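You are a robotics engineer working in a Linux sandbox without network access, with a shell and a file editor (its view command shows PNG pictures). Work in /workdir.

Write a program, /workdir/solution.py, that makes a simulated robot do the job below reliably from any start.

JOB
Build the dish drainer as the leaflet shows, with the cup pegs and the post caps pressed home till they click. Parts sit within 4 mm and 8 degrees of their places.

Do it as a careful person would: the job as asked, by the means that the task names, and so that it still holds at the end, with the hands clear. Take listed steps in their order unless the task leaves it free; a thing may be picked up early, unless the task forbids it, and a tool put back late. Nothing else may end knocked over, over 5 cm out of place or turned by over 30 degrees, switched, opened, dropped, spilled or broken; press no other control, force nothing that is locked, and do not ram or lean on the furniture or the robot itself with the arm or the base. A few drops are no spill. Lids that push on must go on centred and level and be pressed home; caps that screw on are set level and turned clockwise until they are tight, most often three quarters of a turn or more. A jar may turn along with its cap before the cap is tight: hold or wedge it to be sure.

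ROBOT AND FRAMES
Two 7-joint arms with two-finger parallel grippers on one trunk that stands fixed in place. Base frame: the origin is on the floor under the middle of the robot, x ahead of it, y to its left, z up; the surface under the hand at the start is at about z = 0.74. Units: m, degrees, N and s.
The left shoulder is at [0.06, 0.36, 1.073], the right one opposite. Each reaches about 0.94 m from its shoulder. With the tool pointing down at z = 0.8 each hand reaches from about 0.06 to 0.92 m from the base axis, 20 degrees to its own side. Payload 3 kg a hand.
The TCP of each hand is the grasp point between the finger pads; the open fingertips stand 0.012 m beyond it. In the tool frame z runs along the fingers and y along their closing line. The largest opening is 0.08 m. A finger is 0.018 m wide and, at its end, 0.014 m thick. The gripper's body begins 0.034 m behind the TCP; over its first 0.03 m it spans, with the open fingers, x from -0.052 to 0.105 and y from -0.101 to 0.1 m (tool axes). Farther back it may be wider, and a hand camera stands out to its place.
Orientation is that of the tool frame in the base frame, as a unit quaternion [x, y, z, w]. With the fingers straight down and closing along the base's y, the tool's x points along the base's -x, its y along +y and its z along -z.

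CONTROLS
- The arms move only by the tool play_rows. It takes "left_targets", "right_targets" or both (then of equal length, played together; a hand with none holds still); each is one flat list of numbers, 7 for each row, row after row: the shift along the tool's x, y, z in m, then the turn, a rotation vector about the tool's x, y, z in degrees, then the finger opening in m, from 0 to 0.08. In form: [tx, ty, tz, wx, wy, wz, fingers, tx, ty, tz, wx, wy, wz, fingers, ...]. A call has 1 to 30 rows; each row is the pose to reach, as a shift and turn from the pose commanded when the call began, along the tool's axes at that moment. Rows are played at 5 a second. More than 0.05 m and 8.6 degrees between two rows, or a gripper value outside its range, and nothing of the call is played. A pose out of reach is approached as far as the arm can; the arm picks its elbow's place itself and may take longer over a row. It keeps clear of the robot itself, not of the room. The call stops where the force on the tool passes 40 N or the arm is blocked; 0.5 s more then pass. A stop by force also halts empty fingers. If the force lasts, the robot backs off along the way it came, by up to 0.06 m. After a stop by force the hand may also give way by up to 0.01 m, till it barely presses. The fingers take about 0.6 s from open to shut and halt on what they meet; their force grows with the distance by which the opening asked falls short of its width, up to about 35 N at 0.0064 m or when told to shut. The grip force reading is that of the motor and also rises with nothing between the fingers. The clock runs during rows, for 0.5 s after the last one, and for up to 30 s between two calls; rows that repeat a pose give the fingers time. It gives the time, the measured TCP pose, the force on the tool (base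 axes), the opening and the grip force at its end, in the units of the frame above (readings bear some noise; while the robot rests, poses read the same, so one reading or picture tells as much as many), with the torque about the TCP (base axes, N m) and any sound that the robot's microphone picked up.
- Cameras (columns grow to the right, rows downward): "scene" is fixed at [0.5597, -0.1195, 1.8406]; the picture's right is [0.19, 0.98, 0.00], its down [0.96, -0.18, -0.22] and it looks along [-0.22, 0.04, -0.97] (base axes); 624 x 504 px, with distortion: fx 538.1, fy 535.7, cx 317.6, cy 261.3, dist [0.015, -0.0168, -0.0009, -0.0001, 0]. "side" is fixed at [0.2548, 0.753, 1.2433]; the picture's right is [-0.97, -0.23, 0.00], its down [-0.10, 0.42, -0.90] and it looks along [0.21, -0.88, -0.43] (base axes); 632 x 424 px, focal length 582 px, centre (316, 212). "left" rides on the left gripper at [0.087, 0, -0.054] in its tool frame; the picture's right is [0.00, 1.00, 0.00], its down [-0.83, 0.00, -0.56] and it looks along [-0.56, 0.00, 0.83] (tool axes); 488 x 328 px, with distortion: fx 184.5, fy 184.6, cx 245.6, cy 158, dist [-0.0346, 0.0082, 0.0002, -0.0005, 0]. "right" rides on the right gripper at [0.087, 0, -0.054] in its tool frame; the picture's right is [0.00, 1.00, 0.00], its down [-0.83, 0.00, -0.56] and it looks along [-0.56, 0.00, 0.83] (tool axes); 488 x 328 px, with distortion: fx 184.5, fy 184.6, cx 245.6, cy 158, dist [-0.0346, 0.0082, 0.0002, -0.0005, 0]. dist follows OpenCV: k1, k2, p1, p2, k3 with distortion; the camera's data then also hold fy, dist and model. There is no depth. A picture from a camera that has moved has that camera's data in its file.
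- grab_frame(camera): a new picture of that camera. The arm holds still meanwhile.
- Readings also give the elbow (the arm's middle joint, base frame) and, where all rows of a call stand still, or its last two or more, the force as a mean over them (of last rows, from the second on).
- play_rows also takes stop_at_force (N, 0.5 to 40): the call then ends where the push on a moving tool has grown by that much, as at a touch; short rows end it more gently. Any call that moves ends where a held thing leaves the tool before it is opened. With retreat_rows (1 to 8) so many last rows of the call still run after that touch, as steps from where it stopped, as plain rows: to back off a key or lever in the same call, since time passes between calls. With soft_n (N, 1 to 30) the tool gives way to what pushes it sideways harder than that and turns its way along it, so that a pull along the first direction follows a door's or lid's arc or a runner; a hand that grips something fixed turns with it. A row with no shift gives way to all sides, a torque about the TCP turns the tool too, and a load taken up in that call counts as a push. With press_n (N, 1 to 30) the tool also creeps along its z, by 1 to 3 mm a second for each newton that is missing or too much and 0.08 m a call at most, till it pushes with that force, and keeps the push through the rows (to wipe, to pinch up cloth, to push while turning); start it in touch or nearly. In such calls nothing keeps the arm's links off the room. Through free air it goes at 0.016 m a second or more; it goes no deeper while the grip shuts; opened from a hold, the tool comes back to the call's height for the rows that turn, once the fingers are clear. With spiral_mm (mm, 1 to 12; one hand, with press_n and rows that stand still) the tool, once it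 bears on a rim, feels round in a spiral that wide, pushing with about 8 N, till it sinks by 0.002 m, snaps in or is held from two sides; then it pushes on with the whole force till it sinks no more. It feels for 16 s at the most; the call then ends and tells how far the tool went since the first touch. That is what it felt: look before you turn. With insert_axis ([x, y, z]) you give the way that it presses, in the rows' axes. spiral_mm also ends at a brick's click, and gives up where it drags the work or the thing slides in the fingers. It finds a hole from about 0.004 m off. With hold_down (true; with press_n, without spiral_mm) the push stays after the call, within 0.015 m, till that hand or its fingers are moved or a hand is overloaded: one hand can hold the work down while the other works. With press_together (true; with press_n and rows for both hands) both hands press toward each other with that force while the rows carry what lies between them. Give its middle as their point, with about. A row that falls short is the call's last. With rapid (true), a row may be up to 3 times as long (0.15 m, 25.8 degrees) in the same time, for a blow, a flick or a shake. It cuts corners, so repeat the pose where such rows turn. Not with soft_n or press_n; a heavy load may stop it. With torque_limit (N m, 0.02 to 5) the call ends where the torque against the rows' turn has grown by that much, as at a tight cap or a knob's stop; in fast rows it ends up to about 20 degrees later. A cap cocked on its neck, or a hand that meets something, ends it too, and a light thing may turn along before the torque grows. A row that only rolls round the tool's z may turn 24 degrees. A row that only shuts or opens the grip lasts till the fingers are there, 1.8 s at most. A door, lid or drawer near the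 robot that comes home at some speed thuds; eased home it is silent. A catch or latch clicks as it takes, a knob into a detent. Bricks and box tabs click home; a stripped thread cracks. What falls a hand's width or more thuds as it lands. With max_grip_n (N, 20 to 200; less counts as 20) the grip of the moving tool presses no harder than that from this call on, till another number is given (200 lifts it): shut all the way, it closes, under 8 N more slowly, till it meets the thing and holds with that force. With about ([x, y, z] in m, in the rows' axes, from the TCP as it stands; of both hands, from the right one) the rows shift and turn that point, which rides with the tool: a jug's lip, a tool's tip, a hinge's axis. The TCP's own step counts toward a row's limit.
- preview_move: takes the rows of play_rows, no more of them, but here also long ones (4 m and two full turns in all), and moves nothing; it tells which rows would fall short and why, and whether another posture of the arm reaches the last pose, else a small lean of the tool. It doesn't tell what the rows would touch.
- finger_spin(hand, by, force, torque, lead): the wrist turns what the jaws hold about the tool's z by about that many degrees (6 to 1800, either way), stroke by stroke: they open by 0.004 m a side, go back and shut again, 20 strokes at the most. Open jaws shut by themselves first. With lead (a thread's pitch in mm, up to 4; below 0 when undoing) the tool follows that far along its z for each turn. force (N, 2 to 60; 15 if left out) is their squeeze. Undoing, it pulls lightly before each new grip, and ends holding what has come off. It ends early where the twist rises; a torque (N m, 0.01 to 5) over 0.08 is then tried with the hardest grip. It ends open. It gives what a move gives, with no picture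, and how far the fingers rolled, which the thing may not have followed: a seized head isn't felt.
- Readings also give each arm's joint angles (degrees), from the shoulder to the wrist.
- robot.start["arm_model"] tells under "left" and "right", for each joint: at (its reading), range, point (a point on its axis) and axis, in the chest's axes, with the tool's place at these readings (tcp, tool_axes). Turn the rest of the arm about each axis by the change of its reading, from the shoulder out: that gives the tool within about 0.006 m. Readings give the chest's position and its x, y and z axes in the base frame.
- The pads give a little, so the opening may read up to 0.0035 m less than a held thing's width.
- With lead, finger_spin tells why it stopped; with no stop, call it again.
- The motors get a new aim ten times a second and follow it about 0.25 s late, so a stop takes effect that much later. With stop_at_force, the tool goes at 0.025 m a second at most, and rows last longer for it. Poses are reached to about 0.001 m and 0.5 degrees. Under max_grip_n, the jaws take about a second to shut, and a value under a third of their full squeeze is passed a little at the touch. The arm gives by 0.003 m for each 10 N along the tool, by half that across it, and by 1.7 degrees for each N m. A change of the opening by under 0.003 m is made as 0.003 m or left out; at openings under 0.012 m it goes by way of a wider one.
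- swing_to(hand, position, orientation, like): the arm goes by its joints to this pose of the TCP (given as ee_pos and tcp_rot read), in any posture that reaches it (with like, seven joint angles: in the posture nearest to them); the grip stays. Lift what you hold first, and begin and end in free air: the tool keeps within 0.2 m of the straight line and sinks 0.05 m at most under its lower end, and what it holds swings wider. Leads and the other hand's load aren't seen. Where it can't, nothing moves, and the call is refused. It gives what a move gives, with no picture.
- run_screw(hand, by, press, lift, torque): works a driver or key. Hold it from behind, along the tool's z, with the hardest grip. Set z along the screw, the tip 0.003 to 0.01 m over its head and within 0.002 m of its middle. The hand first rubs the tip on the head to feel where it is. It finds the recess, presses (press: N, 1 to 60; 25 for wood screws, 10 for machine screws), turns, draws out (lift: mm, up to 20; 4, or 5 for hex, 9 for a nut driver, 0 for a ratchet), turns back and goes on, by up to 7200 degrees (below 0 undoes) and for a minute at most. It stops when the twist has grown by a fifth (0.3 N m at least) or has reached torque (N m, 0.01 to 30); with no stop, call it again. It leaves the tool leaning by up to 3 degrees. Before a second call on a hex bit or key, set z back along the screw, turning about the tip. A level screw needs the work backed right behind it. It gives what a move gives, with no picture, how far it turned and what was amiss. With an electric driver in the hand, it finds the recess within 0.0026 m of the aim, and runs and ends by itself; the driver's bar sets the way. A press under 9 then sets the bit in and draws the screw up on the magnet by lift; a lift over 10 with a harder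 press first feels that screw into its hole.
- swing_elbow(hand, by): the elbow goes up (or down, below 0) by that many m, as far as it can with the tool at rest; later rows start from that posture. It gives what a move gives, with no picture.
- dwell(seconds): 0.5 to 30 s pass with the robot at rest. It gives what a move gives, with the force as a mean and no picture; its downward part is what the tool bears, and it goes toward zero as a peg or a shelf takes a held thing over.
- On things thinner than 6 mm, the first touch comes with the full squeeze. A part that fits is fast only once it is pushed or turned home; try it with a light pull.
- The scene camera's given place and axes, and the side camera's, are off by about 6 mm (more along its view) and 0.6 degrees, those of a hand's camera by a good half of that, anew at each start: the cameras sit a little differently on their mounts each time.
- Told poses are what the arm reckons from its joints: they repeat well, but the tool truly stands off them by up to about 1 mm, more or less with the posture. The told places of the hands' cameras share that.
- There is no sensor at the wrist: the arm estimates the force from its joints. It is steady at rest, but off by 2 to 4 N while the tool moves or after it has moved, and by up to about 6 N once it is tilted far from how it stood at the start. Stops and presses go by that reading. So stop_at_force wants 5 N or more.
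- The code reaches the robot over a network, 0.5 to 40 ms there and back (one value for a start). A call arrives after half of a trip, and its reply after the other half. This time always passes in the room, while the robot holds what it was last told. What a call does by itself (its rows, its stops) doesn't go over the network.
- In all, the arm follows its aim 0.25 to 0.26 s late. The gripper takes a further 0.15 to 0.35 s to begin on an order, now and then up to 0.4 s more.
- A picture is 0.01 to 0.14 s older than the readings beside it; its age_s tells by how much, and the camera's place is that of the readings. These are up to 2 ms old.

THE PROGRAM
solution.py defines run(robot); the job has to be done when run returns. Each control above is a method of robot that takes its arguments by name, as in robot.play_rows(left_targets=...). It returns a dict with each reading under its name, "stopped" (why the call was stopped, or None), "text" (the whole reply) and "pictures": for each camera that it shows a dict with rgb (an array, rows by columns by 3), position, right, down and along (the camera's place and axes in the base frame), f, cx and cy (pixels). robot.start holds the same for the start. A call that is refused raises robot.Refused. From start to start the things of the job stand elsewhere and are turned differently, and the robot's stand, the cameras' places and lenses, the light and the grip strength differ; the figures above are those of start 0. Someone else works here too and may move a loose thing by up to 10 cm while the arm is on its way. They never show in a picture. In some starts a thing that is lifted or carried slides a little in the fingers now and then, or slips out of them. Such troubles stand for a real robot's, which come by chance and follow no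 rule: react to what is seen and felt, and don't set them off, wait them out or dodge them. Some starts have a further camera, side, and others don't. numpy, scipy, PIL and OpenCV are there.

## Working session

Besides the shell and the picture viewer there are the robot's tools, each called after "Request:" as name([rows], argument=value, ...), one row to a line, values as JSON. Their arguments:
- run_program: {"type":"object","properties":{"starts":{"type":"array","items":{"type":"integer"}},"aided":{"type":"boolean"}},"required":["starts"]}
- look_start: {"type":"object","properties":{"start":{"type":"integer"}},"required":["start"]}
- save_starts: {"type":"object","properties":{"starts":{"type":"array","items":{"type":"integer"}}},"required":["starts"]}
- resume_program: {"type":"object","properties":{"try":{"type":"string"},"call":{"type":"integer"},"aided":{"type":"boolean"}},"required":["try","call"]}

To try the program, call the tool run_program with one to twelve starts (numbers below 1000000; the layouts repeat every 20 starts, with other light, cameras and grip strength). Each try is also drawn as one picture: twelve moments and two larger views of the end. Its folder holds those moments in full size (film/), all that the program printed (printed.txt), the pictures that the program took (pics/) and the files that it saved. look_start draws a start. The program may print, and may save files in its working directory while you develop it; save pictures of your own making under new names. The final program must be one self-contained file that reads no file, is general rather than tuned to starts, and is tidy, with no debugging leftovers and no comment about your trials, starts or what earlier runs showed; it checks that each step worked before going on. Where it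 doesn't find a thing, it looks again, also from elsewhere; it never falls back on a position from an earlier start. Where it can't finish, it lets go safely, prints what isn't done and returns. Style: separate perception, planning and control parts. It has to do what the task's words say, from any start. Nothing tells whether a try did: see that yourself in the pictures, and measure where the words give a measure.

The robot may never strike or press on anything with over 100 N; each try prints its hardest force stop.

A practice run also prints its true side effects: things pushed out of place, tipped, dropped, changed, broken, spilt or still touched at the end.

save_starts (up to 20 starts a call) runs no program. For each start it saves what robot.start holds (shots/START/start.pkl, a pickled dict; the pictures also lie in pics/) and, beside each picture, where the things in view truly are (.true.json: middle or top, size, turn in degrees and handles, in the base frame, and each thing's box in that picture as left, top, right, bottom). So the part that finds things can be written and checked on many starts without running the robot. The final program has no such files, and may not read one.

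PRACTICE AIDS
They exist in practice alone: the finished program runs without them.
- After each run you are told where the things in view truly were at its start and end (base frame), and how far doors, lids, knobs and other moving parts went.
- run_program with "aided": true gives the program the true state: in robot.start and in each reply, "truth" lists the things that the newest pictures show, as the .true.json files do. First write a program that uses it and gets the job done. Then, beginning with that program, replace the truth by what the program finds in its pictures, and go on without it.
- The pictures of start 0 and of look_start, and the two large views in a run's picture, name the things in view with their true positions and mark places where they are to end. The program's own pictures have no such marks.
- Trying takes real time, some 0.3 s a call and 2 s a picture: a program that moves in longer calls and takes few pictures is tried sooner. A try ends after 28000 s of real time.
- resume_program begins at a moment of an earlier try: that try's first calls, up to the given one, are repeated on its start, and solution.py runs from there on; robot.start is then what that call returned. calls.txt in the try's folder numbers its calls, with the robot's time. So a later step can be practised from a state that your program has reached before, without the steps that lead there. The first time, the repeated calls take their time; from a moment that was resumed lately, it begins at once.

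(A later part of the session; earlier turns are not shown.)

```bash
cd /workdir/dev; cat p3*.py
```

```text
def best_views(views, place, count=2):
    """The views that show a place most sharply."""
    point = place[None, :3, 3]
    views = [view for view in views if view.sees(point, view.cover(()))[0]]
    return sorted(views, key=lambda view: -view.merit(point[0]))[:count]


def sits_at(shape, place, slot):
    """Whether a part at this pose is down in its seat."""
    x, y, z = carry(inverse(slot) @ place, [0, 0, 0.01]) - (0, 0, 0.01)
    turn = wrap(heading(place) - heading(slot), 180) if shape.symmetry else 0
    level = shape is not RAIL or abs(place[2, 1]) * 0.165 < 0.004
    return np.hypot(x, y) < 0.004 and abs(z) < 0.004 and abs(turn) < 4 and tilt(place) < 9 and level


class Thing:
    """A shape at a pose; the model is the look by which it was found, the seat its place in the drainer."""

    def __init__(self, shape, place, model=None, seat=None):
        self.shape, self.pose, self.model, self.seat = shape, place, model or shape, seat
        self.trapped = self.hopeless = False

    @property
    def fallen(self):
        return tilt(self.pose) > 10

    @property
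    def middle(self):
        return carry(self.pose, [0, 0, self.shape.height / 2])

    @property
    def points(self):
        return carry(self.pose, self.shape.points)

    @property
    def solids(self):
        return [carry(self.pose, solid) for solid in self.shape.solids]

    @property
    def tops(self):
        return highest(self.points) if self.fallen else carry(self.pose, self.shape.tops)

    def rest_on_table(self):
        """Raise it, if it has been measured to lie below the table's top."""
        self.pose = shifted(self.pose, z=max(TABLE - self.points[:, 2].min(), 0))

    def overlaps(self, others):
        """Whether it shares ground with any of the others."""
        if any(other.shape is self.shape and apart(self.pose, other.pose) < 0.02 for other in others):
            return True
        ground = cKDTree(np.concatenate([other.tops[:, :2] for other in others]))
        return (ground.query(self.tops[::3, :2])[0] < 0.005).mean() > 0.3


class World:
    """What is known of the table: the base, the racks, the leaflet, the loose parts, the built ones (with
    their poses on the base), the highest that other things (the clutter) may stand, and the bench: the
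    bare stretch of the table that belongs to this job."""

    def __init__(self, base):
        self.base, self.racks, self.loose, self.hands = base, [], [], []
        self.built, self.holes, self.first_views = {}, {}, []
        self.table = self.bench = np.ones(table_grid(CELL, 0).shape[:2], bool)
        self.clutter = self.leaflet = np.zeros((0, 3))

    def slot(self, shape, index):
        """Where a part is to go; rails and caps follow the pins of the posts as these were measured."""
        place = ON_BASE[shape][index]
        posts = {RAIL: (index, index + 2), CAP: (index,)}.get(shape, ())
        if posts and all((POST, post) in self.built for post in posts):
            pins = np.array([carry(self.built[POST, post], [0, 0, POST.height]) for post in posts])
            x, y, _ = pins[-1] - pins[0]
            place = pose(*pins.mean(0)[:2], place[2, 3], -np.degrees(np.arctan2(x, y)))
        return self.base @ place

    def open_slots(self, shape):
        return [index for index in range(len(ON_BASE[shape])) if (shape, index) not in self.built]

    def free_holes(self, shape):
        return [hole for hole in self.holes.get(shape, ())
                if all(part.fallen or apart(hole, part.pose) > 0.01 for part in self.loose)]

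    def fitted(self, shape, index, place):
        self.built[shape, index] = inverse(self.base) @ (place if shape is POST else self.slot(shape, index))

    def take_in(self, part):
        """Enter a part that was found: as built, if it sits in a place that needs no click."""
        for index in self.open_slots(part.shape) if HANDLING[part.shape].margin else ():
            if sits_at(part.shape, part.pose, self.slot(part.shape, index)):
                self.fitted(part.shape, index, part.pose)
                return
        self.loose.append(part)

    def parts(self, shape):
        return [part for part in self.loose if part.shape is shape and not part.hopeless]

    def strays(self, shape):
        """The parts to be retrieved before another one of this shape is fitted."""
        return [part for part in self.loose if not part.hopeless and (
            part.trapped or (part.fallen and (part.shape is shape or self.on_base(pose(*part.middle)))))]

    def things(self, *left_out):
        fitted = [Thing(shape, self.base @ place) for (shape, _), place in self.built.items()]
        loose = [thing for thing in self.hands + self.loose if thing not in left_out]
        return [Thing(BASE, self.base)] + self.racks + fitted + loose

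    def solids(self, *left_out):
        return [solid for thing in self.things(*left_out) for solid in thing.solids]

    def tops(self, *left_out):
        return np.concatenate([self.leaflet] + [thing.tops for thing in self.things(*left_out)])

    def changed(self, gone=(), come=()):
        """The world as it would be with some loose parts gone and others come."""
        scene = copy.copy(self)
        scene.loose = [part for part in self.loose if part not in gone] + list(come)
        return scene

    def loosened(self):
        """The world with those built parts counted as loose that can simply be lifted out again."""
        held = {(RAIL, index % 2) for shape, index in self.built if shape is CAP}
        held |= {(POST, index + end) for shape, index in self.built if shape is RAIL for end in (0, 2)}
        free = [(shape, index) for shape, index in self.built if HANDLING[shape].margin and (shape, index) not in held]
        scene = self.changed(come=[Thing(seat[0], self.base @ self.built[seat], seat=seat) for seat in free])
        scene.built = {seat: place for seat, place in self.built.items() if seat not in free}
        return scene

    def at_step(self, shape):
        """The world as it will be when the parts of this shape are due."""
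        done = ORDER[:ORDER.index(shape)]
        later = self.changed([part for part in self.loose if part.shape in done])
        later.built = {(kind, index): place for kind in done for index, place in enumerate(ON_BASE[kind])}
        later.built.update(self.built)
        return later

    def cells(self, points):
        cells = np.round((points[:, :2] - TABLE_AREA[::2]) / CELL).astype(int)
        return tuple(np.clip(cells, 0, np.array(self.table.shape) - 1).T)

    def on_table(self, points):
        return self.table[self.cells(points)]

    def on_base(self, place, margin=0.0):
        return (np.abs(difference(self.base, place)[:2]) < BASE.box[0, 1, :2] + margin).all()

    def candidates(self, views, shape):
        """Fits for a thing that stands on the table, the best first."""
        known, solids, fits = self.things(), self.solids(), []
        variants = nudges((-1.5, 0, 1.5)) if shape.symmetry else nudges()
        for guess in spot_standing(views, shape, 20 if shape.symmetry else 60):
            near = best_views(views, shifted(guess, z=shape.height))
            if near and not Thing(shape, guess).overlaps(known):
                fits.append(fit(near, shape, guess, None, solids, 0.006, variants))
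        return sorted((found for found in fits if found.count > 30), key=lambda found: -found.support)

    def find_racks(self, views, support):
        """Find each rack together with the parts that stand in it."""
        plates = [found.pose @ pose(yaw=turn) for found in self.candidates(views, RACK)[:6] for turn in (0, 180)]
        for kinds in ((HOOP,), (PEG, POST)):
            rack = stocked_rack(*kinds)
            fits = [fit(best_views(views, plate, 3), rack, plate, radius=0.005) for plate in plates]
            best = max(fits, key=lambda found: found.support, default=None)
            note('rack', best, [round(float(f.support), 2) for f in fits])  # DEBUG
            if best and best.support > support and not self.parts(kinds[0]):
                self.racks.append(Thing(RACK, best.pose))
                parts = [Thing(kind, best.pose @ place) for kind in kinds for place in IN_RACK[kind]]
                self.holes.update({kind: [part.pose for part in parts] for kind in kinds})
                self.loose += parts

    def find_leaflet(self, views):
        """Find the leaflet; if it does not show clearly, it counts as clutter."""
        guesses = [guess for guess in spot_standing(views, LEAFLET, 30)
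                   if difference(self.base, guess)[0] > 0.1 and self.on_table(carry(guess, [(0.1, 0, 0)]))[0]]
        fits = [fit(best_views(views, guess, 5), LEAFLET, guess, radius=0.02) for guess in guesses[:3]]
        best = max(fits, key=lambda found: found.support, default=None)
        note('leaflet', best, [round(float(f.support), 2) for f in fits])  # DEBUG
        if best and best.support > 0.4:
            self.leaflet = Thing(LEAFLET, best.pose).tops

    def find_parts(self, views, shape, support):
        """Find the parts of this shape that are still missed."""
        for found in self.candidates(views, shape):
            part = Thing(shape, found.pose)
            if len(self.parts(shape)) < len(self.open_slots(shape)) and found.support > support:
                if not part.overlaps(self.things()) and self.on_table(part.pose[None, :3, 3])[0]:
                    note(shape.name, found)  # DEBUG
                    self.loose.append(part)

    def screens(self, *left_out):
        """The solids of the parts, which may hide a fallen one."""
        return [solid for thing in self.things(*left_out) if thing.shape not in (BASE, RACK) for solid in thing.solids]

    def refresh(self, views, centre):
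        """Follow the parts on the table near a place, which a falling part may have shifted."""
        for part in self.loose:
            if part.shape.mark and not part.fallen and np.linalg.norm((part.middle - centre)[:2]) < 0.25:
                variants = nudges((-4, -2, 0, 2, 4)) if part.shape is RAIL else nudges()
                near = best_views(views, part.pose, 3)
                found = fit(near, part.shape, part.pose, None, self.solids(part), 0.015, variants)
                if found.support > 0.65 and found.count > 40:
                    part.pose = found.pose

    def fits_in_holes(self, views, shape):
        """Fits for a part that has dropped into a rack's holes or into a place on the base."""
        holes = self.free_holes(shape) + [self.slot(shape, index) for index in self.open_slots(shape)]
        model = shape.sunk(0.019) if shape in IN_RACK else shape
        for hole in holes:
            near = best_views(views, shifted(hole, z=shape.height), 4)
            if len(near) > 1:
                found = fit(near, model, hole, SEATED * (1, 1, 6, 1, 1, 1), self.solids(), 0.002, leanings(shape))
                if found.support > 0.72 or not self.on_base(hole) or self.is_new(model, found):
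                    yield found, model

    def fits_by_signs(self, views, shape, centre, radius):
        """Fits for a part that lies anyhow within the radius of the centre."""
        others = np.r_[self.clutter, self.leaflet]
        clutter, masks = cKDTree(others[others[:, 2] > TABLE + 0.035, :2]), self.screens()
        screens = self.screens(*self.parts(RAIL)) if shape is not RAIL else masks
        for sign, (heights, most) in itertools.product(SIGNS[shape], ((LYING_HEIGHTS, 9), (PERCHED_HEIGHTS, 6))):
            reach = radius + sign.mark.points.max() + 0.01
            area = np.repeat(centre[:2], 2) + np.array([-1, 1, -1, 1]) * reach
            marks = [mark for mark in spot(views, sign.mark, heights, 80, area, masks)
                     if self.on_table(mark[None, :3, 3])[0] and clutter.query(mark[:2, 3])[0] > CELL]
            for mark in marks[:most]:
                near = best_views(views, mark, 4)
                if len(near) > 1:
                    found = follow_sign(near, sign, mark, screens)
                    sure = found.support > 0.75 and not self.on_base(mark)
                    if found.count > 130 and (sure or (found.support > 0.5 and self.is_new(sign.model, found))):
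                        yield found, sign.model

    def is_new(self, model, found):
        """Whether the edges of a fit were not there when the table was first surveyed."""
        before = fit(best_views(self.first_views, found.pose, 4), model, found.pose, SEATED)
        return before.support < 0.5 * found.support

    def find_stray(self, views, shape, centre, radius, doubt):
        """Parts of this shape that may be near a place, in whatever pose, the likeliest first.

        The doubt is the error in height that these views may leave.
        """
        taken, strays = [thing.middle for thing in self.things() if thing.shape is shape], []
        fits = [*self.fits_in_holes(views, shape), *self.fits_by_signs(views, shape, centre, radius)]
        for found, model in sorted(fits, key=lambda entry: -entry[0].support * min(entry[0].count, 100)):
            part = Thing(shape, found.pose, model)
            anew = all(np.linalg.norm(part.middle - other) > 0.015 for other in taken)
            sound = found.support > 0.55 and found.count > 40 and part.points[:, 2].min() > TABLE - doubt
            if found.support > 0.5: note('   stray', shape.name, part.middle, round(tilt(part.pose)), round(found.support, 2), found.count, anew, sound)  # DEBUG
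            if anew and sound and np.linalg.norm((part.middle - centre)[:2]) < 1.5 * radius:
                part.rest_on_table()
                strays.append(part)
                taken.append(part.middle)
        return strays

    def missing(self):
        return [shape for shape in ORDER if len(self.parts(shape)) < len(self.open_slots(shape))]

    def survey(self, views, support=0.66):
        """Map the table, and find what is still missed, if its fit has this support."""
        self.first_views = views
        self.table, heights = map_table(views, self.base)
        self.find_leaflet(views)
        if len(self.racks) < 2:
            self.find_racks(views, support)
        for shape in self.missing():
            if shape.mark:
                self.find_parts(views, shape, support)
        grid = table_grid(CELL, TABLE + heights)
        tops = self.tops()[:, :2]
        known = cKDTree(self.tops(*self.parts(CAP))[:, :2]).query(grid[..., :2])[0] < 0.03
        self.clutter = grid[~known & (heights > 0.035)]
        bare = (heights == 0) | (cKDTree(tops).query(grid[..., :2])[0] < 0.03)
        self.bench = self.table & bare & (grid[..., 1] < tops[:, 1].max() + 0.05)
```

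```bash
cd /workdir/dev; cat p4*.py
```

```text
# ---------------------------------------------------------------------------
# Planning
# ---------------------------------------------------------------------------

SIDES = {"left": 1, "right": -1}
OTHER = {"left": "right", "right": "left"}
LEANS = (0, 10, -10, 20, -20, 30, -30)
SKEWS = (0, 15, -15, 30, -30, 45, -45)
SHORTS = (0, 0.003, 0.006, 0.008, 0.0095)
EASY, HARD = 3.0, 5.0
PARKED_JOINTS = [-45, 0, 0, 135, 0, 45, -45]
LANE = ((0, 0.24), (-0.15, 0.22), (-0.15, 0.1), (-0.15, -0.03), (-0.15, -0.22), (0, -0.25))

# A way for the hand to stand on a part: its turn about the part's axis, and the fingers' opening.
Stand = namedtuple("Stand", "cost turn opening")
Plan = namedtuple("Plan", "cost side part grip take put")
Grasp = namedtuple("Grasp", "cost side part grip skew width handed opening blockers", defaults=(0, ()))
NO_STAND = Stand(np.inf, 0, 0)


def shoulder(side):
    return np.array([0.06, 0.36 * SIDES[side], 1.073])


def bearing(side, tool):
    x, y, _ = tool[:3, 3] - shoulder(side)
    return np.degrees(np.arctan2(y, x))


def aimed(x, y, z, yaw=0.0, pitch=0.0, roll=0.0):
    """The tool's pose: pointing down with this yaw, and then leaning by the pitch and roll."""
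    return pose(x, y, z, yaw) @ twist([0, 0, 0, roll, pitch, 0]) @ DOWN


def tool_angles(side, tool):
    """The tool's yaw, counted within the wrist's range, and its pitch and roll."""
    _, _, z, w = Rotation.from_matrix((tool @ DOWN)[:3, :3]).as_quat()
    yaw = 2 * np.degrees(np.arctan2(z, w))
    roll, pitch = difference(pose(yaw=yaw), tool @ DOWN)[3:5]
    middle = bearing(side, tool) - 45 * SIDES[side]
    return np.array([middle + wrap(yaw - middle), pitch, roll])


def wrist(side, tool):
    """The middle of the wrist, which lies behind the hand and toward the shoulder."""
    behind = carry(tool, [0, 0, -0.21])
    toward = shoulder(side) - behind
    return behind + 0.088 * unit(toward - tool[:3, 2] * (toward @ tool[:3, 2]))


def stretch(side, tool):
    return np.linalg.norm(wrist(side, tool) - shoulder(side))


def strain(side, tool):
    """How awkward a pose is for the arm; infinite if it is out of reach."""
    yaw, towards = tool_angles(side, tool)[0], bearing(side, tool)
    near, far = sorted((stretch(side, tool), stretch(side, shifted(tool, z=0.12))))
    hand = carry(tool, [(0, 0, 0), (0, 0, -0.2)])[:, :2] - shoulder(OTHER[side])[:2]
    crosses = np.linalg.norm(hand, axis=1).min() < 0.3 or (hand[:, 1] * SIDES[side]).min() < -0.1
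    if abs(yaw - towards + 45 * SIDES[side]) > 150 or near < 0.205 or far > 0.71 or crosses:
        return np.inf
    return abs(yaw - towards / 3) / 90 + max(0.24 - near, far - 0.66, 0) * 50


def within_reach(side, tool, reserve=0.03):
    """The pose, drawn toward the shoulder or away from it as far as the arm needs."""
    out = pose(yaw=bearing(side, tool))[:3, 0] * 0.01
    while stretch(side, tool) > 0.715 - reserve:
        tool = shifted(tool, *-out)
    while stretch(side, tool) < 0.205 + reserve:
        tool = shifted(tool, *out)
    return tool


def parking(side):
    return aimed(0.38, 0.68 * SIDES[side], 1.08)


def viewpoint(side, x, y, height, yaw=0, pitch=0):
    """The tool's pose that puts its camera at this height over a place on the table."""
    tool = pose(x, y, TABLE + height, yaw, pitch) @ DOWN @ pose(*-CAMERA[:3, 3])
    return within_reach(side, tool)


def grip_on(shape, lean):
    """The tool's pose on a part; a leaning hand grips higher, to keep its fingertips off the ground."""
    handling = HANDLING[shape]
    height = handling.height + 0.009 * abs(np.sin(np.radians(lean)))
    return pose(z=height, yaw=handling.yaw, pitch=lean) @ DOWN


def gripping(place, grip):
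    """The tool's pose for this grip on a part that may lean a little: the hand does not lean with it."""
    tool = upright(place) @ grip
    tool[:3, 3] = carry(place, grip[:3, 3])
    return tool


def settled(held, grip):
    """A part's pose in the tool frame once the pads have centred it and squared it up."""
    off = difference(np.eye(4), inverse(held @ grip))
    return inverse(grip @ pose(off[0], 0, off[2], pitch=off[4]))


def gap(boxes, tool, tops):
    """The least room between these boxes of the hand and the points, on its way straight down."""
    down = -tool[2, :3]
    level = unit(np.cross(np.eye(3), down))
    normals = np.r_[level, -level, np.diag(np.sign(down))]
    normals = normals[np.linalg.norm(normals, axis=1) > 0.5].T
    ends = boxes.mean(1) @ normals + (boxes[:, 1] - boxes[:, 0]) / 2 @ np.abs(normals)
    return ((carry(inverse(tool), tops) @ normals)[:, None] - ends).max(-1).min(initial=1.0)


def underside(boxes, tool):
    """The height of the lowest corner of these boxes of the hand."""
    return (carry(tool, boxes.mean(1))[:, 2] - (boxes[:, 1] - boxes[:, 0]) / 2 @ np.abs(tool[2, :3])).min()


def hand_room(side, tool, tops):
    lowest = underside(HAND, tool)
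    tops = tops[tops[:, 2] > lowest - 0.015]
    to_wrist = wrist(side, tool) - tops
    to_wrist[:, 2] = np.maximum(to_wrist[:, 2], 0)
    return min(lowest - TABLE, gap(HAND, tool, tops), np.linalg.norm(to_wrist, axis=1).min(initial=1.0) - 0.075)


def crowding(side, tool, width, tops, clutter):
    """The cost of coming straight down to a pose, and the best opening for it.

    The clutter's heights are only upper bounds, so the hand may cut into them, at a price.
    """
    room = hand_room(side, tool, tops)
    if room < 0.003:
        return np.inf, 0
    room = min(room, hand_room(side, tool, clutter) - CELL / 2)
    if room < -0.02:
        return np.inf, 0
    tops = np.r_[tops, clutter]
    tops = tops[np.linalg.norm(tops[:, :2] - tool[:2, 3], axis=1) < width / 2 + 0.05]
    choices = []
    for slack, cost in ((0.007, 0), (0.005, 0.3), (0.0035, 0.7), (0.0025, 1.4)):
        free = gap(finger_boxes(width + 2 * slack), tool, tops)
        choices.append((cost + max(0.005 - free, 0) * 500 if free > 0.001 else np.inf, width + 2 * slack))
    cost, opening = min(choices)
    return cost + max(0.015 - room, 0) * 200, opening


def around(points, place):
    return points[np.linalg.norm(points[:, :2] - place[:2, 3], axis=1) < 0.26]


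def between(one, other):
    """The level gap between two things."""
    return cKDTree(one.tops[:, :2]).query(other.tops[:, :2])[0].min()


def is_barred(side, tool, barred):
    return any(side == arm and (np.abs(tool - other) < (0.15, 0.15, 0.15, 0.01)).all() for arm, other in barred)


def best_stand(side, shape, place, grip, tops, clutter, barred=()):
    tops, clutter = around(tops, place), around(clutter, place)
    step = shape.symmetry or (5 if shape is CAP else 15)
    tools = {turn: place @ pose(yaw=turn) @ grip for turn in range(0, 360, step)}
    best = NO_STAND
    for cost, turn in sorted((strain(side, tool), turn) for turn, tool in tools.items()):
        if cost >= best.cost:
            break
        if not is_barred(side, tools[turn], barred):
            more, opening = crowding(side, tools[turn], HANDLING[shape].width, tops, clutter)
            best = min(best, Stand(cost + more, turn, opening))
    return best


def plan_move(world, parts, target, barred=(), sides=tuple(SIDES)):
    """The best part, arm and grasp for bringing one of these parts to the target; None if none does."""
    shape, best = parts[0].shape, None
    beside = {part: world.tops(part) for part in parts}
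    there = world.tops(*world.hands, *(parts if len(parts) == 1 else ()))
    clutter = world.clutter if target[2, 3] < TABLE + 0.005 else world.clutter[:0]
    for lean in LEANS:
        grip, cost = grip_on(shape, lean), abs(lean) / 10
        for side in sides:
            if best and best.cost <= cost:
                return best
            put = best_stand(side, shape, target, grip, there, clutter, barred)
            for part in parts if put.cost < np.inf else ():
                take = best_stand(side, shape, upright(part.pose), grip, beside[part], world.clutter, barred)
                if cost + put.cost + take.cost < (best.cost if best else np.inf):
                    best = Plan(cost + put.cost + take.cost, side, part, grip, take, put)
    return best


def cost_to_take(world, part, place, leans=LEANS):
    """How hard it would be to pick the part up, if it stood at this place."""
    tops, best = world.tops(part), np.inf
    for lean in leans:
        for side in SIDES if best > abs(lean) / 10 else ():
            stand = best_stand(side, part.shape, place, grip_on(part.shape, lean), tops, world.clutter)
            best = min(best, stand.cost + abs(lean) / 10)
    return best


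def free_places(world, part, starts, radius, margin):
    """Poses on the bare table where the part has room, shifted as little as may be from the starts."""
    edge = table_grid(CELL, 0)[~world.bench]
    ground = cKDTree(np.r_[world.tops(part), world.clutter, edge][:, :2])
    outline = part.shape.points[:: 1 + len(part.shape.points) // 80]
    steps = (0.005, 0.02) if part.shape is RAIL else (0.02, 0.02)
    for x, y in sorted(lattice(*(spaced(-radius, radius, step) for step in steps)), key=np.linalg.norm):
        for start in starts:
            points = carry(start, outline) + (x, y, 0)
            if world.on_table(points).all() and ground.query(points[:, :2])[0].min() > margin:
                yield shifted(start, x, y)


def plan_setting_aside(world, part, suits, radius):
    """The nearest free place that suits, on the table or in the part's rack, and the move there."""
    here = at_height(upright(part.pose), TABLE)
    turns = (0, wrap(heading(world.base) - heading(here), 180)) if part.shape is RAIL else (0,)
    places = free_places(world, part, [here @ pose(yaw=turn) for turn in turns], radius, 0.012)
    if part.shape in IN_RACK:
        places = sorted(world.free_holes(part.shape), key=lambda hole: apart(hole, here))
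    if not part.fallen and cost_to_take(world, part, upright(part.pose)) < np.inf:
        for place in itertools.islice(filter(suits, places), 30):
            plan = plan_move(world, [part], place)
            if plan:
                return plan, place
    return None


def plan_clearing(world):
    """The next move for a loose part that the growing drainer would put out of the hands' reach."""
    for part in world.parts(RAIL) + world.parts(CAP):
        later = world.at_step(part.shape).changed(world.parts(RAIL))
        cost = cost_to_take(later, part, upright(part.pose))
        if cost > HARD and cost > cost_to_take(world, part, upright(part.pose)) + 1:
            move = plan_making_room(world, part)
            if move:
                return move
    return None


def plan_making_room(world, part):
    """Set the part aside, or else first a part that takes up the room for it."""
    def handy(scene, item, place):
        return cost_to_take(scene.at_step(item.shape), item, place, (0,)) < EASY

    def aside(scene, radius):
        return plan_setting_aside(scene, part, lambda place: handy(scene, part, place), radius)

    def out_of_the_way(other, wish):
        wished = Thing(part.shape, wish)

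        def suits(place):
            moved = Thing(other.shape, place)
            return (apart(place, other.pose) > 0.004 and between(moved, wished) > 0.015
                    and handy(world.changed(come=[wished]), other, place)
                    and handy(world.changed([other], [moved]), part, wish))

        return plan_setting_aside(world, other, suits, 0.2)

    move = aside(world, 0.1)
    for other in world.parts(RAIL) + world.parts(CAP):
        if move is None and other is not part and between(part, other) < 0.08:
            freed_move = aside(world.changed([other]), 0.1)
            move = freed_move and out_of_the_way(other, freed_move[1])
    return move or aside(world, 0.3)


def plan_relay(world, part, target):
    """A move to a place from which one arm can bring the part to the target."""
    def suits(place):
        moved = Thing(part.shape, place)
        scene = world.changed([part], [moved])
        return cost_to_take(scene, moved, place, (0,)) < EASY and plan_move(scene, [moved], target) is not None

    return plan_setting_aside(world, part, suits, 0.3)


def ways_to_grip(part):
    """The handles of a part that lies anyhow, each with a pose of the tool on it from above."""
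    steps = range(0, 360, 15)
    turns = Rotation.from_euler("XY", lattice(steps, steps), degrees=True).as_matrix()
    for handle in HANDLES[part.shape]:
        frame = part.pose @ handle.frame
        if not handle.flat:
            frame = frame @ pose(roll=-np.degrees(np.arctan2(frame[2, 1], frame[2, 2])))
        axes = frame[:3, :3] @ (turns[np.abs(turns[:, 1, 1]) > 0.99] if handle.flat else turns)
        for attitude in axes[(axes[:, 2, 2] < -0.65) & (np.abs(axes[:, 2, 1]) < 0.55)]:
            tool = frame.copy()
            tool[:3, :3] = attitude
            yield handle, tool


def offer(side, grip):
    """The giving hand's pose that shows a part upright, in mid air, to the other hand."""
    x, y, _ = grip[:3, 2]
    tool = pose(yaw=-80 * SIDES[side] - np.degrees(np.arctan2(y, x))) @ grip
    tool[:3, 3] = 0.36, -0.05 * SIDES[side], 0.95
    return tool


def leaves_room(shape, handle, grip):
    """Whether the other hand can take the part from above out of this grip."""
    camera_away = carry(inverse(grip), [0, 0, HANDLING[shape].height])[0] < 0
    return handle.spare and camera_away and abs(grip[2, 2]) < 0.3


def way_to_lay(shape, held):
    """The cost and the tool's pose for letting go of a part low over the table, upright if it can stand."""
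    ways, fingers = [], finger_boxes(0.03)
    rolls = (45, -45) if shape is RAIL else ()
    for pitch, roll in [(pitch, 0) for pitch in range(-20, 61, 10)] + [(0, roll) for roll in rolls]:
        tool = aimed(0, 0, 0, 0, pitch, roll)
        part = Thing(shape, tool @ held)
        foot = part.points[:, 2].min()
        lowest = min(foot, underside(fingers, tool) - 0.001, underside(HAND, tool) - 0.006)
        slant = abs(wrap(tilt(part.pose), 180 if shape is RAIL else 360))
        if shape in (CAP, RAIL) or (shape is POT and slant < 10):
            cost = max(slant - 25, slant / 10) / 10
        else:
            cost = (part.middle[2] - lowest) * 40
        ways.append((cost + (foot - lowest) * 40 + abs(pitch) / 100, at_height(tool, TABLE - lowest)))
    return min(ways, key=lambda way: way[0])


def plan_laying_down(world, side, load, width, barred):
    """The tool's pose from which to let go of a load, at a free place that both hands reach."""
    part = way_to_lay(load.shape, load.pose)[1] @ load.pose
    x, y, _ = part[:3, 1 if load.shape is RAIL else 2]
    facing = wrap(heading(world.base), 180) - np.degrees(np.arctan2(y, x))
    turns = (90, -90) if load.shape is RAIL else (0, 45, -45, 90, -90, 180)
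    starts, tops = [pose(0.33, 0, 0, facing + turn) @ part for turn in turns], world.tops()
    lying = grasps(Thing(load.shape, part), SIDES) if tilt(part) > 60 else []
    retakes = [grasp for grasp in lying if grasp.handed and not grasp.skew][:6]

    def easy_to_retake(place):
        near, laid = around(tops, place), Thing(load.shape, shifted(place, z=0.002))
        return any(strain(grasp.side, place @ grasp.grip) < EASY
                   and grasp_cost(grasp._replace(part=laid), near, world.clutter)[0] < EASY for grasp in retakes)

    for margin, choosy in ((0.05, retakes), (0.03, retakes), (0.03, False), (0.012, False)):
        for place in itertools.islice(free_places(world, load, starts, 0.28, margin), 300):
            tool = place @ inverse(load.pose)
            cost = strain(side, tool) + crowding(side, tool, width, around(tops, tool), world.clutter)[0]
            if cost < HARD and not is_barred(side, tool, barred) and (not choosy or easy_to_retake(place)):
                return tool
    return None


def skewing(tool, skew):
    """A turn about the plumb line through the TCP."""
    return pose(*tool[:3, 3], skew) @ pose(*-tool[:3, 3])


def grasp_cost(grasp, tops, clutter):
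    """The cost of a grasp among these points, and the opening for it.

    Pads that stand askew to the part turn it as they close, and it needs room for that.
    """
    part, skew, slant = grasp.part, grasp.skew, np.radians(abs(grasp.skew))
    tool = part.pose @ grasp.grip
    cost, opening = crowding(grasp.side, tool, grasp.width / np.cos(slant) + 0.021 * np.tan(slant), tops, clutter)
    fingers = finger_boxes(opening)
    if cost == np.inf or opening > 0.08 or underside(fingers, tool) < TABLE + 0.0008:
        return np.inf, 0
    ready, boxes = tool @ pose(z=-0.03), np.r_[HAND, fingers]
    rooms = [gap(boxes, ready, np.r_[tops, part.tops]), gap(boxes, DOWN, carry(DOWN @ inverse(tool), part.points))]
    for turn in (skew / 2, skew) if skew else ():
        rooms.append(gap(part.shape.box, shifted(skewing(tool, turn) @ part.pose, z=0.007), tops) + 0.003)
    return (cost, opening) if min(rooms) > 0.001 else (np.inf, 0)


def hindrance(grasp, tops):
    """What these points add to the cost of a grasp."""
    return grasp_cost(grasp, tops, tops[:0])[0] - grasp_cost(grasp, tops[:0], tops[:0])[0]


def grasps(part, takers):
    """All grasps on a part that lies anyhow, whatever lies round it, the easiest first."""
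    shape, choices = part.shape, []
    for handle, square in ways_to_grip(part):
        grip = inverse(part.pose) @ square
        cost = tilt(square @ DOWN) / 30 + abs(square[2, 1]) * 4 + np.linalg.norm(square[:3, 3] - part.middle) * 10
        laying = 5 + way_to_lay(shape, inverse(grip))[0]
        for side in SIDES:
            handed = (OTHER[side] in takers and leaves_room(shape, handle, grip)
                      and strain(side, offer(side, grip)) < np.inf)
            choices += [Grasp(cost + laying * (not handed) + abs(skew) / 5, side, part,
                              inverse(part.pose) @ skewing(square, skew) @ square, skew, handle.width, handed)
                        for skew in SKEWS]
    return sorted(choices, key=lambda choice: choice.cost)


def takers_for(world, part, target, barred):
    """The arms that could bring a part down on the target."""
    tops = world.tops(part)
    return [side for side in SIDES if target is not None and any(
        best_stand(side, part.shape, target, grip_on(part.shape, lean), tops, tops[:0], barred).cost < np.inf
        for lean in LEANS)]


def plan_rescue(world, part, target, barred, movable):
    """The best grasp on a part that lies anyhow: to hand it over for the target, or else to lay it down.

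    The grasp names those of the movable things that have to be taken out of its way first.
    """
    tops, clutter = around(world.tops(part, *movable), part.pose), around(world.clutter, part.pose)
    others = {other: near for other in movable if len(near := around(other.tops, part.pose))}
    best, least = None, np.inf
    for full in grasps(part, takers_for(world, part, target, barred)):
        if full.cost >= least:
            break
        if hand_room(full.side, part.pose @ full.grip @ pose(z=-SHORTS[-1]), tops) < 0.003:
            continue
        for short in SHORTS:
            grasp = full._replace(grip=full.grip @ pose(z=-short))
            cost = full.cost + short * 150 + strain(grasp.side, part.pose @ grasp.grip)
            if cost >= least or is_barred(grasp.side, part.pose @ grasp.grip, barred):
                break
            if cost + grasp_cost(grasp, tops, clutter)[0] < least:
                blockers = [other for other, near in others.items() if hindrance(grasp, near) > HARD]
                staying = np.concatenate([tops] + [near for other, near in others.items() if other not in blockers])
                more, opening = grasp_cost(grasp, staying, clutter)
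                cost += more + 10 * len(blockers)
                if cost < least:
                    best, least = grasp._replace(cost=cost, opening=opening, blockers=blockers), cost
    return best


def plan_stowing(world, blocker, grasp):
    """A move that takes a blocker out of a grasp's way, to where it can be picked up again."""
    def suits(place):
        tops = Thing(blocker.shape, place).tops
        return (hindrance(grasp, tops) < EASY
                and cost_to_take(world.changed([grasp.part]), blocker, place) < HARD)

    return plan_setting_aside(world, blocker, suits, 0.3)


def plan_retrieval(world, part, target, barred):
    """The grasp on a stray part and, if something stands in its way, the move that has to come first."""
    scene = world.loosened()
    movable = [other for other in scene.loose if other is not part and not (other.fallen or other.hopeless)]
    while (grasp := plan_rescue(scene, part, target, barred, movable)) and grasp.blockers:
        for blocker in sorted(grasp.blockers, key=lambda other: -other.middle[2]):
            if move := plan_stowing(scene, blocker, grasp):
                return grasp, move
        movable = [other for other in movable if other not in grasp.blockers]
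    return grasp, None


def track(corners):
    """Points 1 cm apart along a level way."""
    legs = zip(corners, corners[1:])
    return np.concatenate([a + np.outer(spaced(0, 1, CELL / (np.linalg.norm(b - a) + 1e-6)), b - a) for a, b in legs])


def cruising_height(world, tools, load=None):
    """The TCP's height at which the hand and its load clear all that lies under these poses."""
    tops = np.r_[world.tops(), world.clutter]
    ground = np.full(world.table.shape, TABLE, np.float32)
    np.maximum.at(ground, world.cells(tops), tops[:, 2])
    ground = cv2.dilate(ground, np.ones((5, 5)))
    carried = np.r_[HAND_POINTS, load.points] if load else HAND_POINTS
    points = np.concatenate([carry(at_height(tool, 0), carried) for tool in tools])
    return (ground[world.cells(points)] - points[:, 2]).max() + 0.03


def over_all(world, tool, load=None):
    """The pose, raised if need be to clear what lies under it."""
    return at_height(tool, max(tool[2, 3], cruising_height(world, [tool], load))) if world else tool


def plan_views(world, side, point, height, spread):
    """Poses that show a point from several sides; the hand keeps back from what would force it up."""
    tools = []
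    for x, y in point[:2] + spread * np.array([(-0.3, 0), (-1.2, 0.8), (0.1, 1), (0.1, -1), (-1.2, -0.8)]):
        choices = {back: over_all(world, viewpoint(side, x - back, y, height, 0, 15 - 200 * back))
                   for back in (0, 0.05, 0.1)}
        tools.append(choices[min(choices, key=lambda back: (choices[back] @ CAMERA)[2, 3] + 0.7 * back)])
    return tools


def plan_route(world, side, start, end):
    """The corners of a way for a load: round tall things, among which a fallen part is out of reach."""
    tops = np.r_[world.tops(), world.clutter]
    tall = cKDTree(tops[tops[:, 2] > TABLE + 0.06, :2])
    facing = pose(*world.base[:2, 3], 1.0, wrap(heading(world.base), 180))
    lane = [facing @ pose(x, y) @ DOWN for x, y in LANE]
    lane = [tool[:2, 3] for tool in lane if 0.22 < stretch(side, tool) < 0.66]
    detours = [lane[first:last][::way] for first in range(len(lane)) for last in range(first, len(lane) + 1)
               for way in (1, -1)]

    def cost(corners):
        points = track(corners)
        return (1 + 5 * np.clip(2 - tall.query(points)[0] / 0.04, 0, 1)).sum()

    return min(([start[:2, 3], *detour, end[:2, 3]] for detour in detours), key=cost)
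```

```bash
cd /workdir/dev; cat p5*.py p7*.py build.py
```

```text
# ---------------------------------------------------------------------------
# Control
# ---------------------------------------------------------------------------

class Trouble(Exception):
    """A step did not work."""


class Stuck(Exception):
    """The job cannot be finished."""


class Missed(Trouble):
    """A part has left the fingers, or is not where it was thought to be."""

    def __init__(self, shape, point):
        super().__init__(f"a {shape.name} has gone astray")
        self.shape, self.point = shape, point


class Arm:
    """One arm. Its poses are those that its camera's data give, which are the most exact."""

    def __init__(self, robot, side):
        self.robot, self.side = robot, side
        self.mount, self.bias, self.clicks = np.eye(4), np.zeros(3), 0
        self.load = self.origin = None
        self.read(robot.start)
        self.aim, self.opening = self.tool, min(self.width, 0.08)

    def read(self, reply):
        self.tool = np.eye(4)
        self.tool[:3, :3] = Rotation.from_quat(reply[f"{self.side}_tcp_rot"]).as_matrix()
        self.tool[:3, 3] = reply[f"{self.side}_ee_pos"] + self.bias
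        self.width = reply[f"{self.side}_gripper_width"]
        self.elbow = np.array(reply[f"{self.side}_elbow"])
        self.twisted = abs(reply[f"{self.side}_joint angles"][2]) > 70
        self.joints, self.text = reply[f"{self.side}_joint angles"], reply.get("text", "")  # DEBUG
        self.force = np.array(reply[f"{self.side}_contact_force"])  # DEBUG
        self.stopped = reply.get("stopped")
        _LAST.update(time=reply.get("time"))  # DEBUG
        heard = [line for line in reply.get("text", "").splitlines() if line.startswith("heard")]
        self.clicks += any("snap" in line or "click" in line for line in heard)
        if heard or self.stopped: note('   !', self.side, heard, (self.stopped or '').split(';')[0].replace('the force on the tool changed by as much as was asked', 'F'), self.tool, self.force)  # DEBUG

    def check_load(self):
        if self.load and (self.width < 0.003 or "left the tool" in (self.stopped or "")):
            shape, self.load, self.origin = self.load.shape, None, None
            note('SLIP', shape.name, self.tool)  # DEBUG
            raise Missed(shape, self.tool[:3, 3])

    def links(self):
        """Solids that enclose the arm as it stands."""
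        joints = [shoulder(self.side), self.elbow, wrist(self.side, self.tool), self.tool[:3, 3]]
        cube = lattice(*[(-0.07, 0.07)] * 3)
        return [np.r_[start + cube, end + cube] for start, end in zip(joints, joints[1:])]

    def look(self):
        reply = self.robot.grab_frame(camera=self.side)
        view = View(reply["pictures"][self.side], self.mount, self.width)
        self.bias = self.bias + view.tool[:3, 3] - self.tool[:3, 3]
        self.aim = self.tool = view.tool
        keep(reply, self.side, self)  # DEBUG
        return view

    def rows(self, poses):
        rows = [np.r_[difference(self.aim, goal), self.opening] for goal in poses]
        return {f"{self.side}_targets": np.concatenate(rows).tolist()}

    def order(self, control, goal, **arguments):
        """Call one of the robot's controls, which is to end at the goal; False if the call was stopped."""
        try:
            self.read(control(**arguments))
        except self.robot.Refused as refusal:
            raise Trouble(f"a move was refused: {refusal}") from refusal
        self.aim = self.tool if self.stopped else goal
        self.check_load()
        return not self.stopped

    def play(self, poses, **options):
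        debug_drop(self, poses, options)  # DEBUG
        return self.order(self.robot.play_rows, poses[-1], **self.rows(poses), **options)

    def swing_to_parking(self):
        goal = parking(self.side)
        note('SWING', self.side, self.tool, np.round(self.joints))  # DEBUG
        self.order(self.robot.swing_to, goal, hand=self.side, position=goal[:3, 3].tolist(),
                   orientation=Rotation.from_matrix(goal[:3, :3]).as_quat().tolist(), like=PARKED_JOINTS)

    def raise_elbow(self):
        """Bring the elbow back up, if it has drifted round to one side."""
        reach = unit((wrist(self.side, self.tool) - shoulder(self.side)) * (1, 1, 0))
        note('   elbow', self.side, round(np.cross(reach, self.elbow - shoulder(self.side))[2], 3), np.round(self.joints))  # DEBUG
        if abs(np.cross(reach, self.elbow - shoulder(self.side))[2]) > 0.1:
            self.order(self.robot.swing_elbow, self.aim, hand=self.side, by=0.2)
            note('   raised', self.side, round(np.cross(reach, self.elbow - shoulder(self.side))[2], 3), np.round(self.joints), difference(self.aim, self.tool) * 1e3)  # DEBUG

    def way(self, start, end, step=0.045, turn=8.0):
        """Poses along a straight line, turning the way that the wrist's range allows."""
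        first, last = (np.r_[tool[:3, 3], tool_angles(self.side, tool)] for tool in (start, end))
        change = last - first
        count = int(max(np.linalg.norm(change[:3]) / step, np.linalg.norm(change[3:]) / turn)) + 1
        return [aimed(*(first + change * k / count)) for k in range(1, count + 1)]

    def path(self, *corners, step=0.045):
        return [tool for start, end in zip(corners, corners[1:]) for tool in self.way(start, end, step)]

    def move(self, *goals, step=0.045, **options):
        """Go through the goals in free air; False if the arm was stopped or fell short."""
        poses = self.path(self.aim, *goals, step=step) + [goals[-1]]
        for first in range(0, len(poses), 30):
            if not self.play(poses[first:first + 30], **options):
                return False
            error = difference(self.aim, self.tool)
            if np.linalg.norm(error[:3]) > 0.006 or np.linalg.norm(error[3:]) > 2:
                note('   short', self.side, self.aim, error * [1e3, 1e3, 1e3, 1, 1, 1], np.round(self.joints), [l[-90:] for l in self.text.splitlines() if 'row' in l and 'short' in l or 'would' in l or 'reach' in l][:1])  # DEBUG
                self.aim = self.tool
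                return False
        return True

    def creep(self, goal):
        """Go slowly to the goal, among things; False if the hand touched one."""
        return self.move(goal, step=0.008, stop_at_force=8)

    def close_in(self, goal, tolerance):
        """Bring the open fingers round a part; False, and back out, if they touch more than this short of it."""
        start = self.aim
        if self.move(goal, step=0.0045, stop_at_force=7):
            return True
        note(' touch', (self.tool - goal)[:3, 3] * 1e3)  # DEBUG
        there = np.linalg.norm((self.tool - goal)[:3, 3]) < tolerance
        self.move(shifted(self.tool, *0.0007 * unit((start - goal)[:3, 3])) if there else start, step=0.005)
        return there

    def lift(self, height, step=0.045):
        self.move(shifted(self.aim, z=height), step=step)

    def push(self, z, force):
        """Go slowly down to this height, or until the tool bears with this force."""
        poses = self.way(self.aim, at_height(self.aim, z), 0.0025)
        for first in range(0, len(poses), 25):
            if not self.play(poses[first:first + 25], stop_at_force=force):
                break
        note('   push', round(z, 4), self.tool, self.force)  # DEBUG
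        if not self.stopped:
            self.play([at_height(self.aim, self.tool[2, 3])] * 2)

    def feel_round(self):
        """Search in a spiral for the hole that the held part has missed."""
        down = (self.aim[:3, :3].T @ [0, 0, -1]).tolist()
        self.play([self.aim] * 10, press_n=10, spiral_mm=4, insert_axis=down)
        self.aim = self.tool

    def grip(self, width):
        """Shut the fingers; False, with the fingers open again, if what they meet is not this wide."""
        opening, self.opening = self.opening, 0.0
        self.play([self.aim] * 3)
        note(' grip', self.width, self.force)  # DEBUG
        holds = abs(self.width + 0.001 - width) < 0.003
        if not holds:
            self.release(opening)
        return holds

    def release(self, opening):
        self.opening, self.load, self.origin = min(opening, 0.08), None, None
        self.play([self.aim] * 3)


import pickle, time  # DEBUG
_LAST = {}  # DEBUG
_CFG = dict()  # DEBUG
_N = [0]  # DEBUG
def _fmt(a):  # DEBUG
    if isinstance(a, Fit): return '%s|%.2f,%d' % (_fmt(a.pose), a.support, a.count)  # DEBUG
    if isinstance(a, Stand): return '[%.1f t%d o%.0f]' % (a.cost, a.turn, a.opening * 1e3)  # DEBUG
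    if isinstance(a, np.ndarray) and a.shape == (4, 4): return '(%.4f %.4f %.4f %.1f)' % (*a[:3, 3], heading(a))  # DEBUG
    if isinstance(a, np.ndarray): return '[' + ' '.join('%.3g' % round(x, 4 if np.abs(a).max() < .1 else 2) for x in a.ravel()) + ']'  # DEBUG
    if isinstance(a, list): return '[' + ' '.join(map(_fmt, a)) + ']'  # DEBUG
    return str(a)  # DEBUG
def note(*a):  # DEBUG
    line = '%03d ' % _N[0] + ' '.join(map(_fmt, a))  # DEBUG
    if globals().get('_OFFLINE'): print(line)  # DEBUG
    else: open('log.txt', 'a').write(line + '\n')  # DEBUG
def keep(reply, cam, arm):  # DEBUG
    _N[0] += 1; picture = reply['pictures'][cam]  # DEBUG
    p = {k: v for k, v in picture.items() if k != 'rgb'}; p['png'] = cv2.imencode('.png', picture['rgb'])[1]  # DEBUG
    p['truth'] = reply.get('truth'); _LAST['truth'] = _LAST.get('truth', [])[-4:] + [p['truth'] or []]; p['time'] = _LAST.get('time')  # DEBUG
    if arm: p.update(w=arm.width, mount=arm.mount, side=arm.side)  # DEBUG
    pickle.dump(p, open('v%03d.pkl' % _N[0], 'wb'))  # DEBUG
def dump(name, w):  # DEBUG
    pickle.dump(dict(base=w.base, racks=[r.pose for r in w.racks], loose=[(p.shape.name, p.pose) for p in w.loose], built=[(s.name, i) for (s, i), p in w.built.items() if p[2, 3] > 0], holes={s.name: h for s, h in w.holes.items()}, table=w.table, bench=w.bench, clutter=w.clutter, leaflet=w.leaflet), open(name + '.pkl', 'wb'))  # DEBUG
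def debug_hold(view, shape, held, tag):  # DEBUG
    pickle.dump((shape.name, held, tag), open('h%03d.pkl' % _N[0], 'wb'))  # DEBUG
_RNG = []  # DEBUG
def debug_arm_drop(arm, part):  # DEBUG
    shape = part.shape; _LAST['part'] = part  # DEBUG
    if not _RNG: _RNG.append(np.random.default_rng(int(abs(arm.robot.start['pictures']['scene']['position'][0]) * 1e4) + _CFG.get('seed', 0)))  # DEBUG
    arm.fuse = None  # DEBUG
    if _RNG[0].random() < _CFG.get(shape.name.split()[1], 0) and _LAST.get('n', 0) < _CFG.get('most', 99) and _N[0] > 25: arm.fuse = _RNG[0].uniform(0.06, _CFG.get('far', 0.6))  # DEBUG
def debug_drop(arm, poses, options):  # DEBUG
    if not arm.load or getattr(arm, 'fuse', None) is None: return  # DEBUG
    last = arm.aim  # DEBUG
    for k, p in enumerate(poses):  # DEBUG
        arm.fuse -= np.linalg.norm(p[:3, 3] - last[:3, 3]); last = p  # DEBUG
        if arm.fuse < 0 or (options and k == 4):  # DEBUG
            rows = np.array(list(arm.rows(poses[:k + 3]).values())[0]).reshape(-1, 7); rows[k:, 6] = arm.width + 0.012  # DEBUG
            arm.read(arm.robot.play_rows(**{arm.side + '_targets': rows.ravel().tolist()}))  # DEBUG
            shape, arm.aim, arm.load, arm.fuse, arm.origin = arm.load.shape, arm.tool, None, None, None; _LAST['n'] = _LAST.get('n', 0) + 1  # DEBUG
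            note('INJECT', p); raise Missed(shape, arm.tool[:3, 3])  # DEBUG
def debug_truth(part):  # DEBUG
    ts = [t for ts in _LAST.get('truth', []) for t in ts if t['name'] == part.shape.name]  # DEBUG
    t = min(ts, key=lambda t: np.linalg.norm(part.middle - t['centre']), default=None)  # DEBUG
    return t and 'true %s %s' % (_fmt((part.middle - t['centre']) * 1e3), t.get('tilt'))  # DEBUG
import glob,sys,re
s=''.join(open(f).read() for f in sorted(glob.glob('/workdir/dev/p[0-9]_*.py')))
if 'final' in sys.argv:
    s=''.join(l for l in s.splitlines(True) if not l.rstrip().endswith('# DEBUG')).rstrip()+'\n'
s=s.replace('_CFG = dict()','_CFG = dict(%s)'%', '.join(a for a in sys.argv[1:] if '=' in a))
compile(s,'solution.py','exec')
open('/workdir/solution.py','w').write(s); print(len(s.splitlines()),'lines')
```

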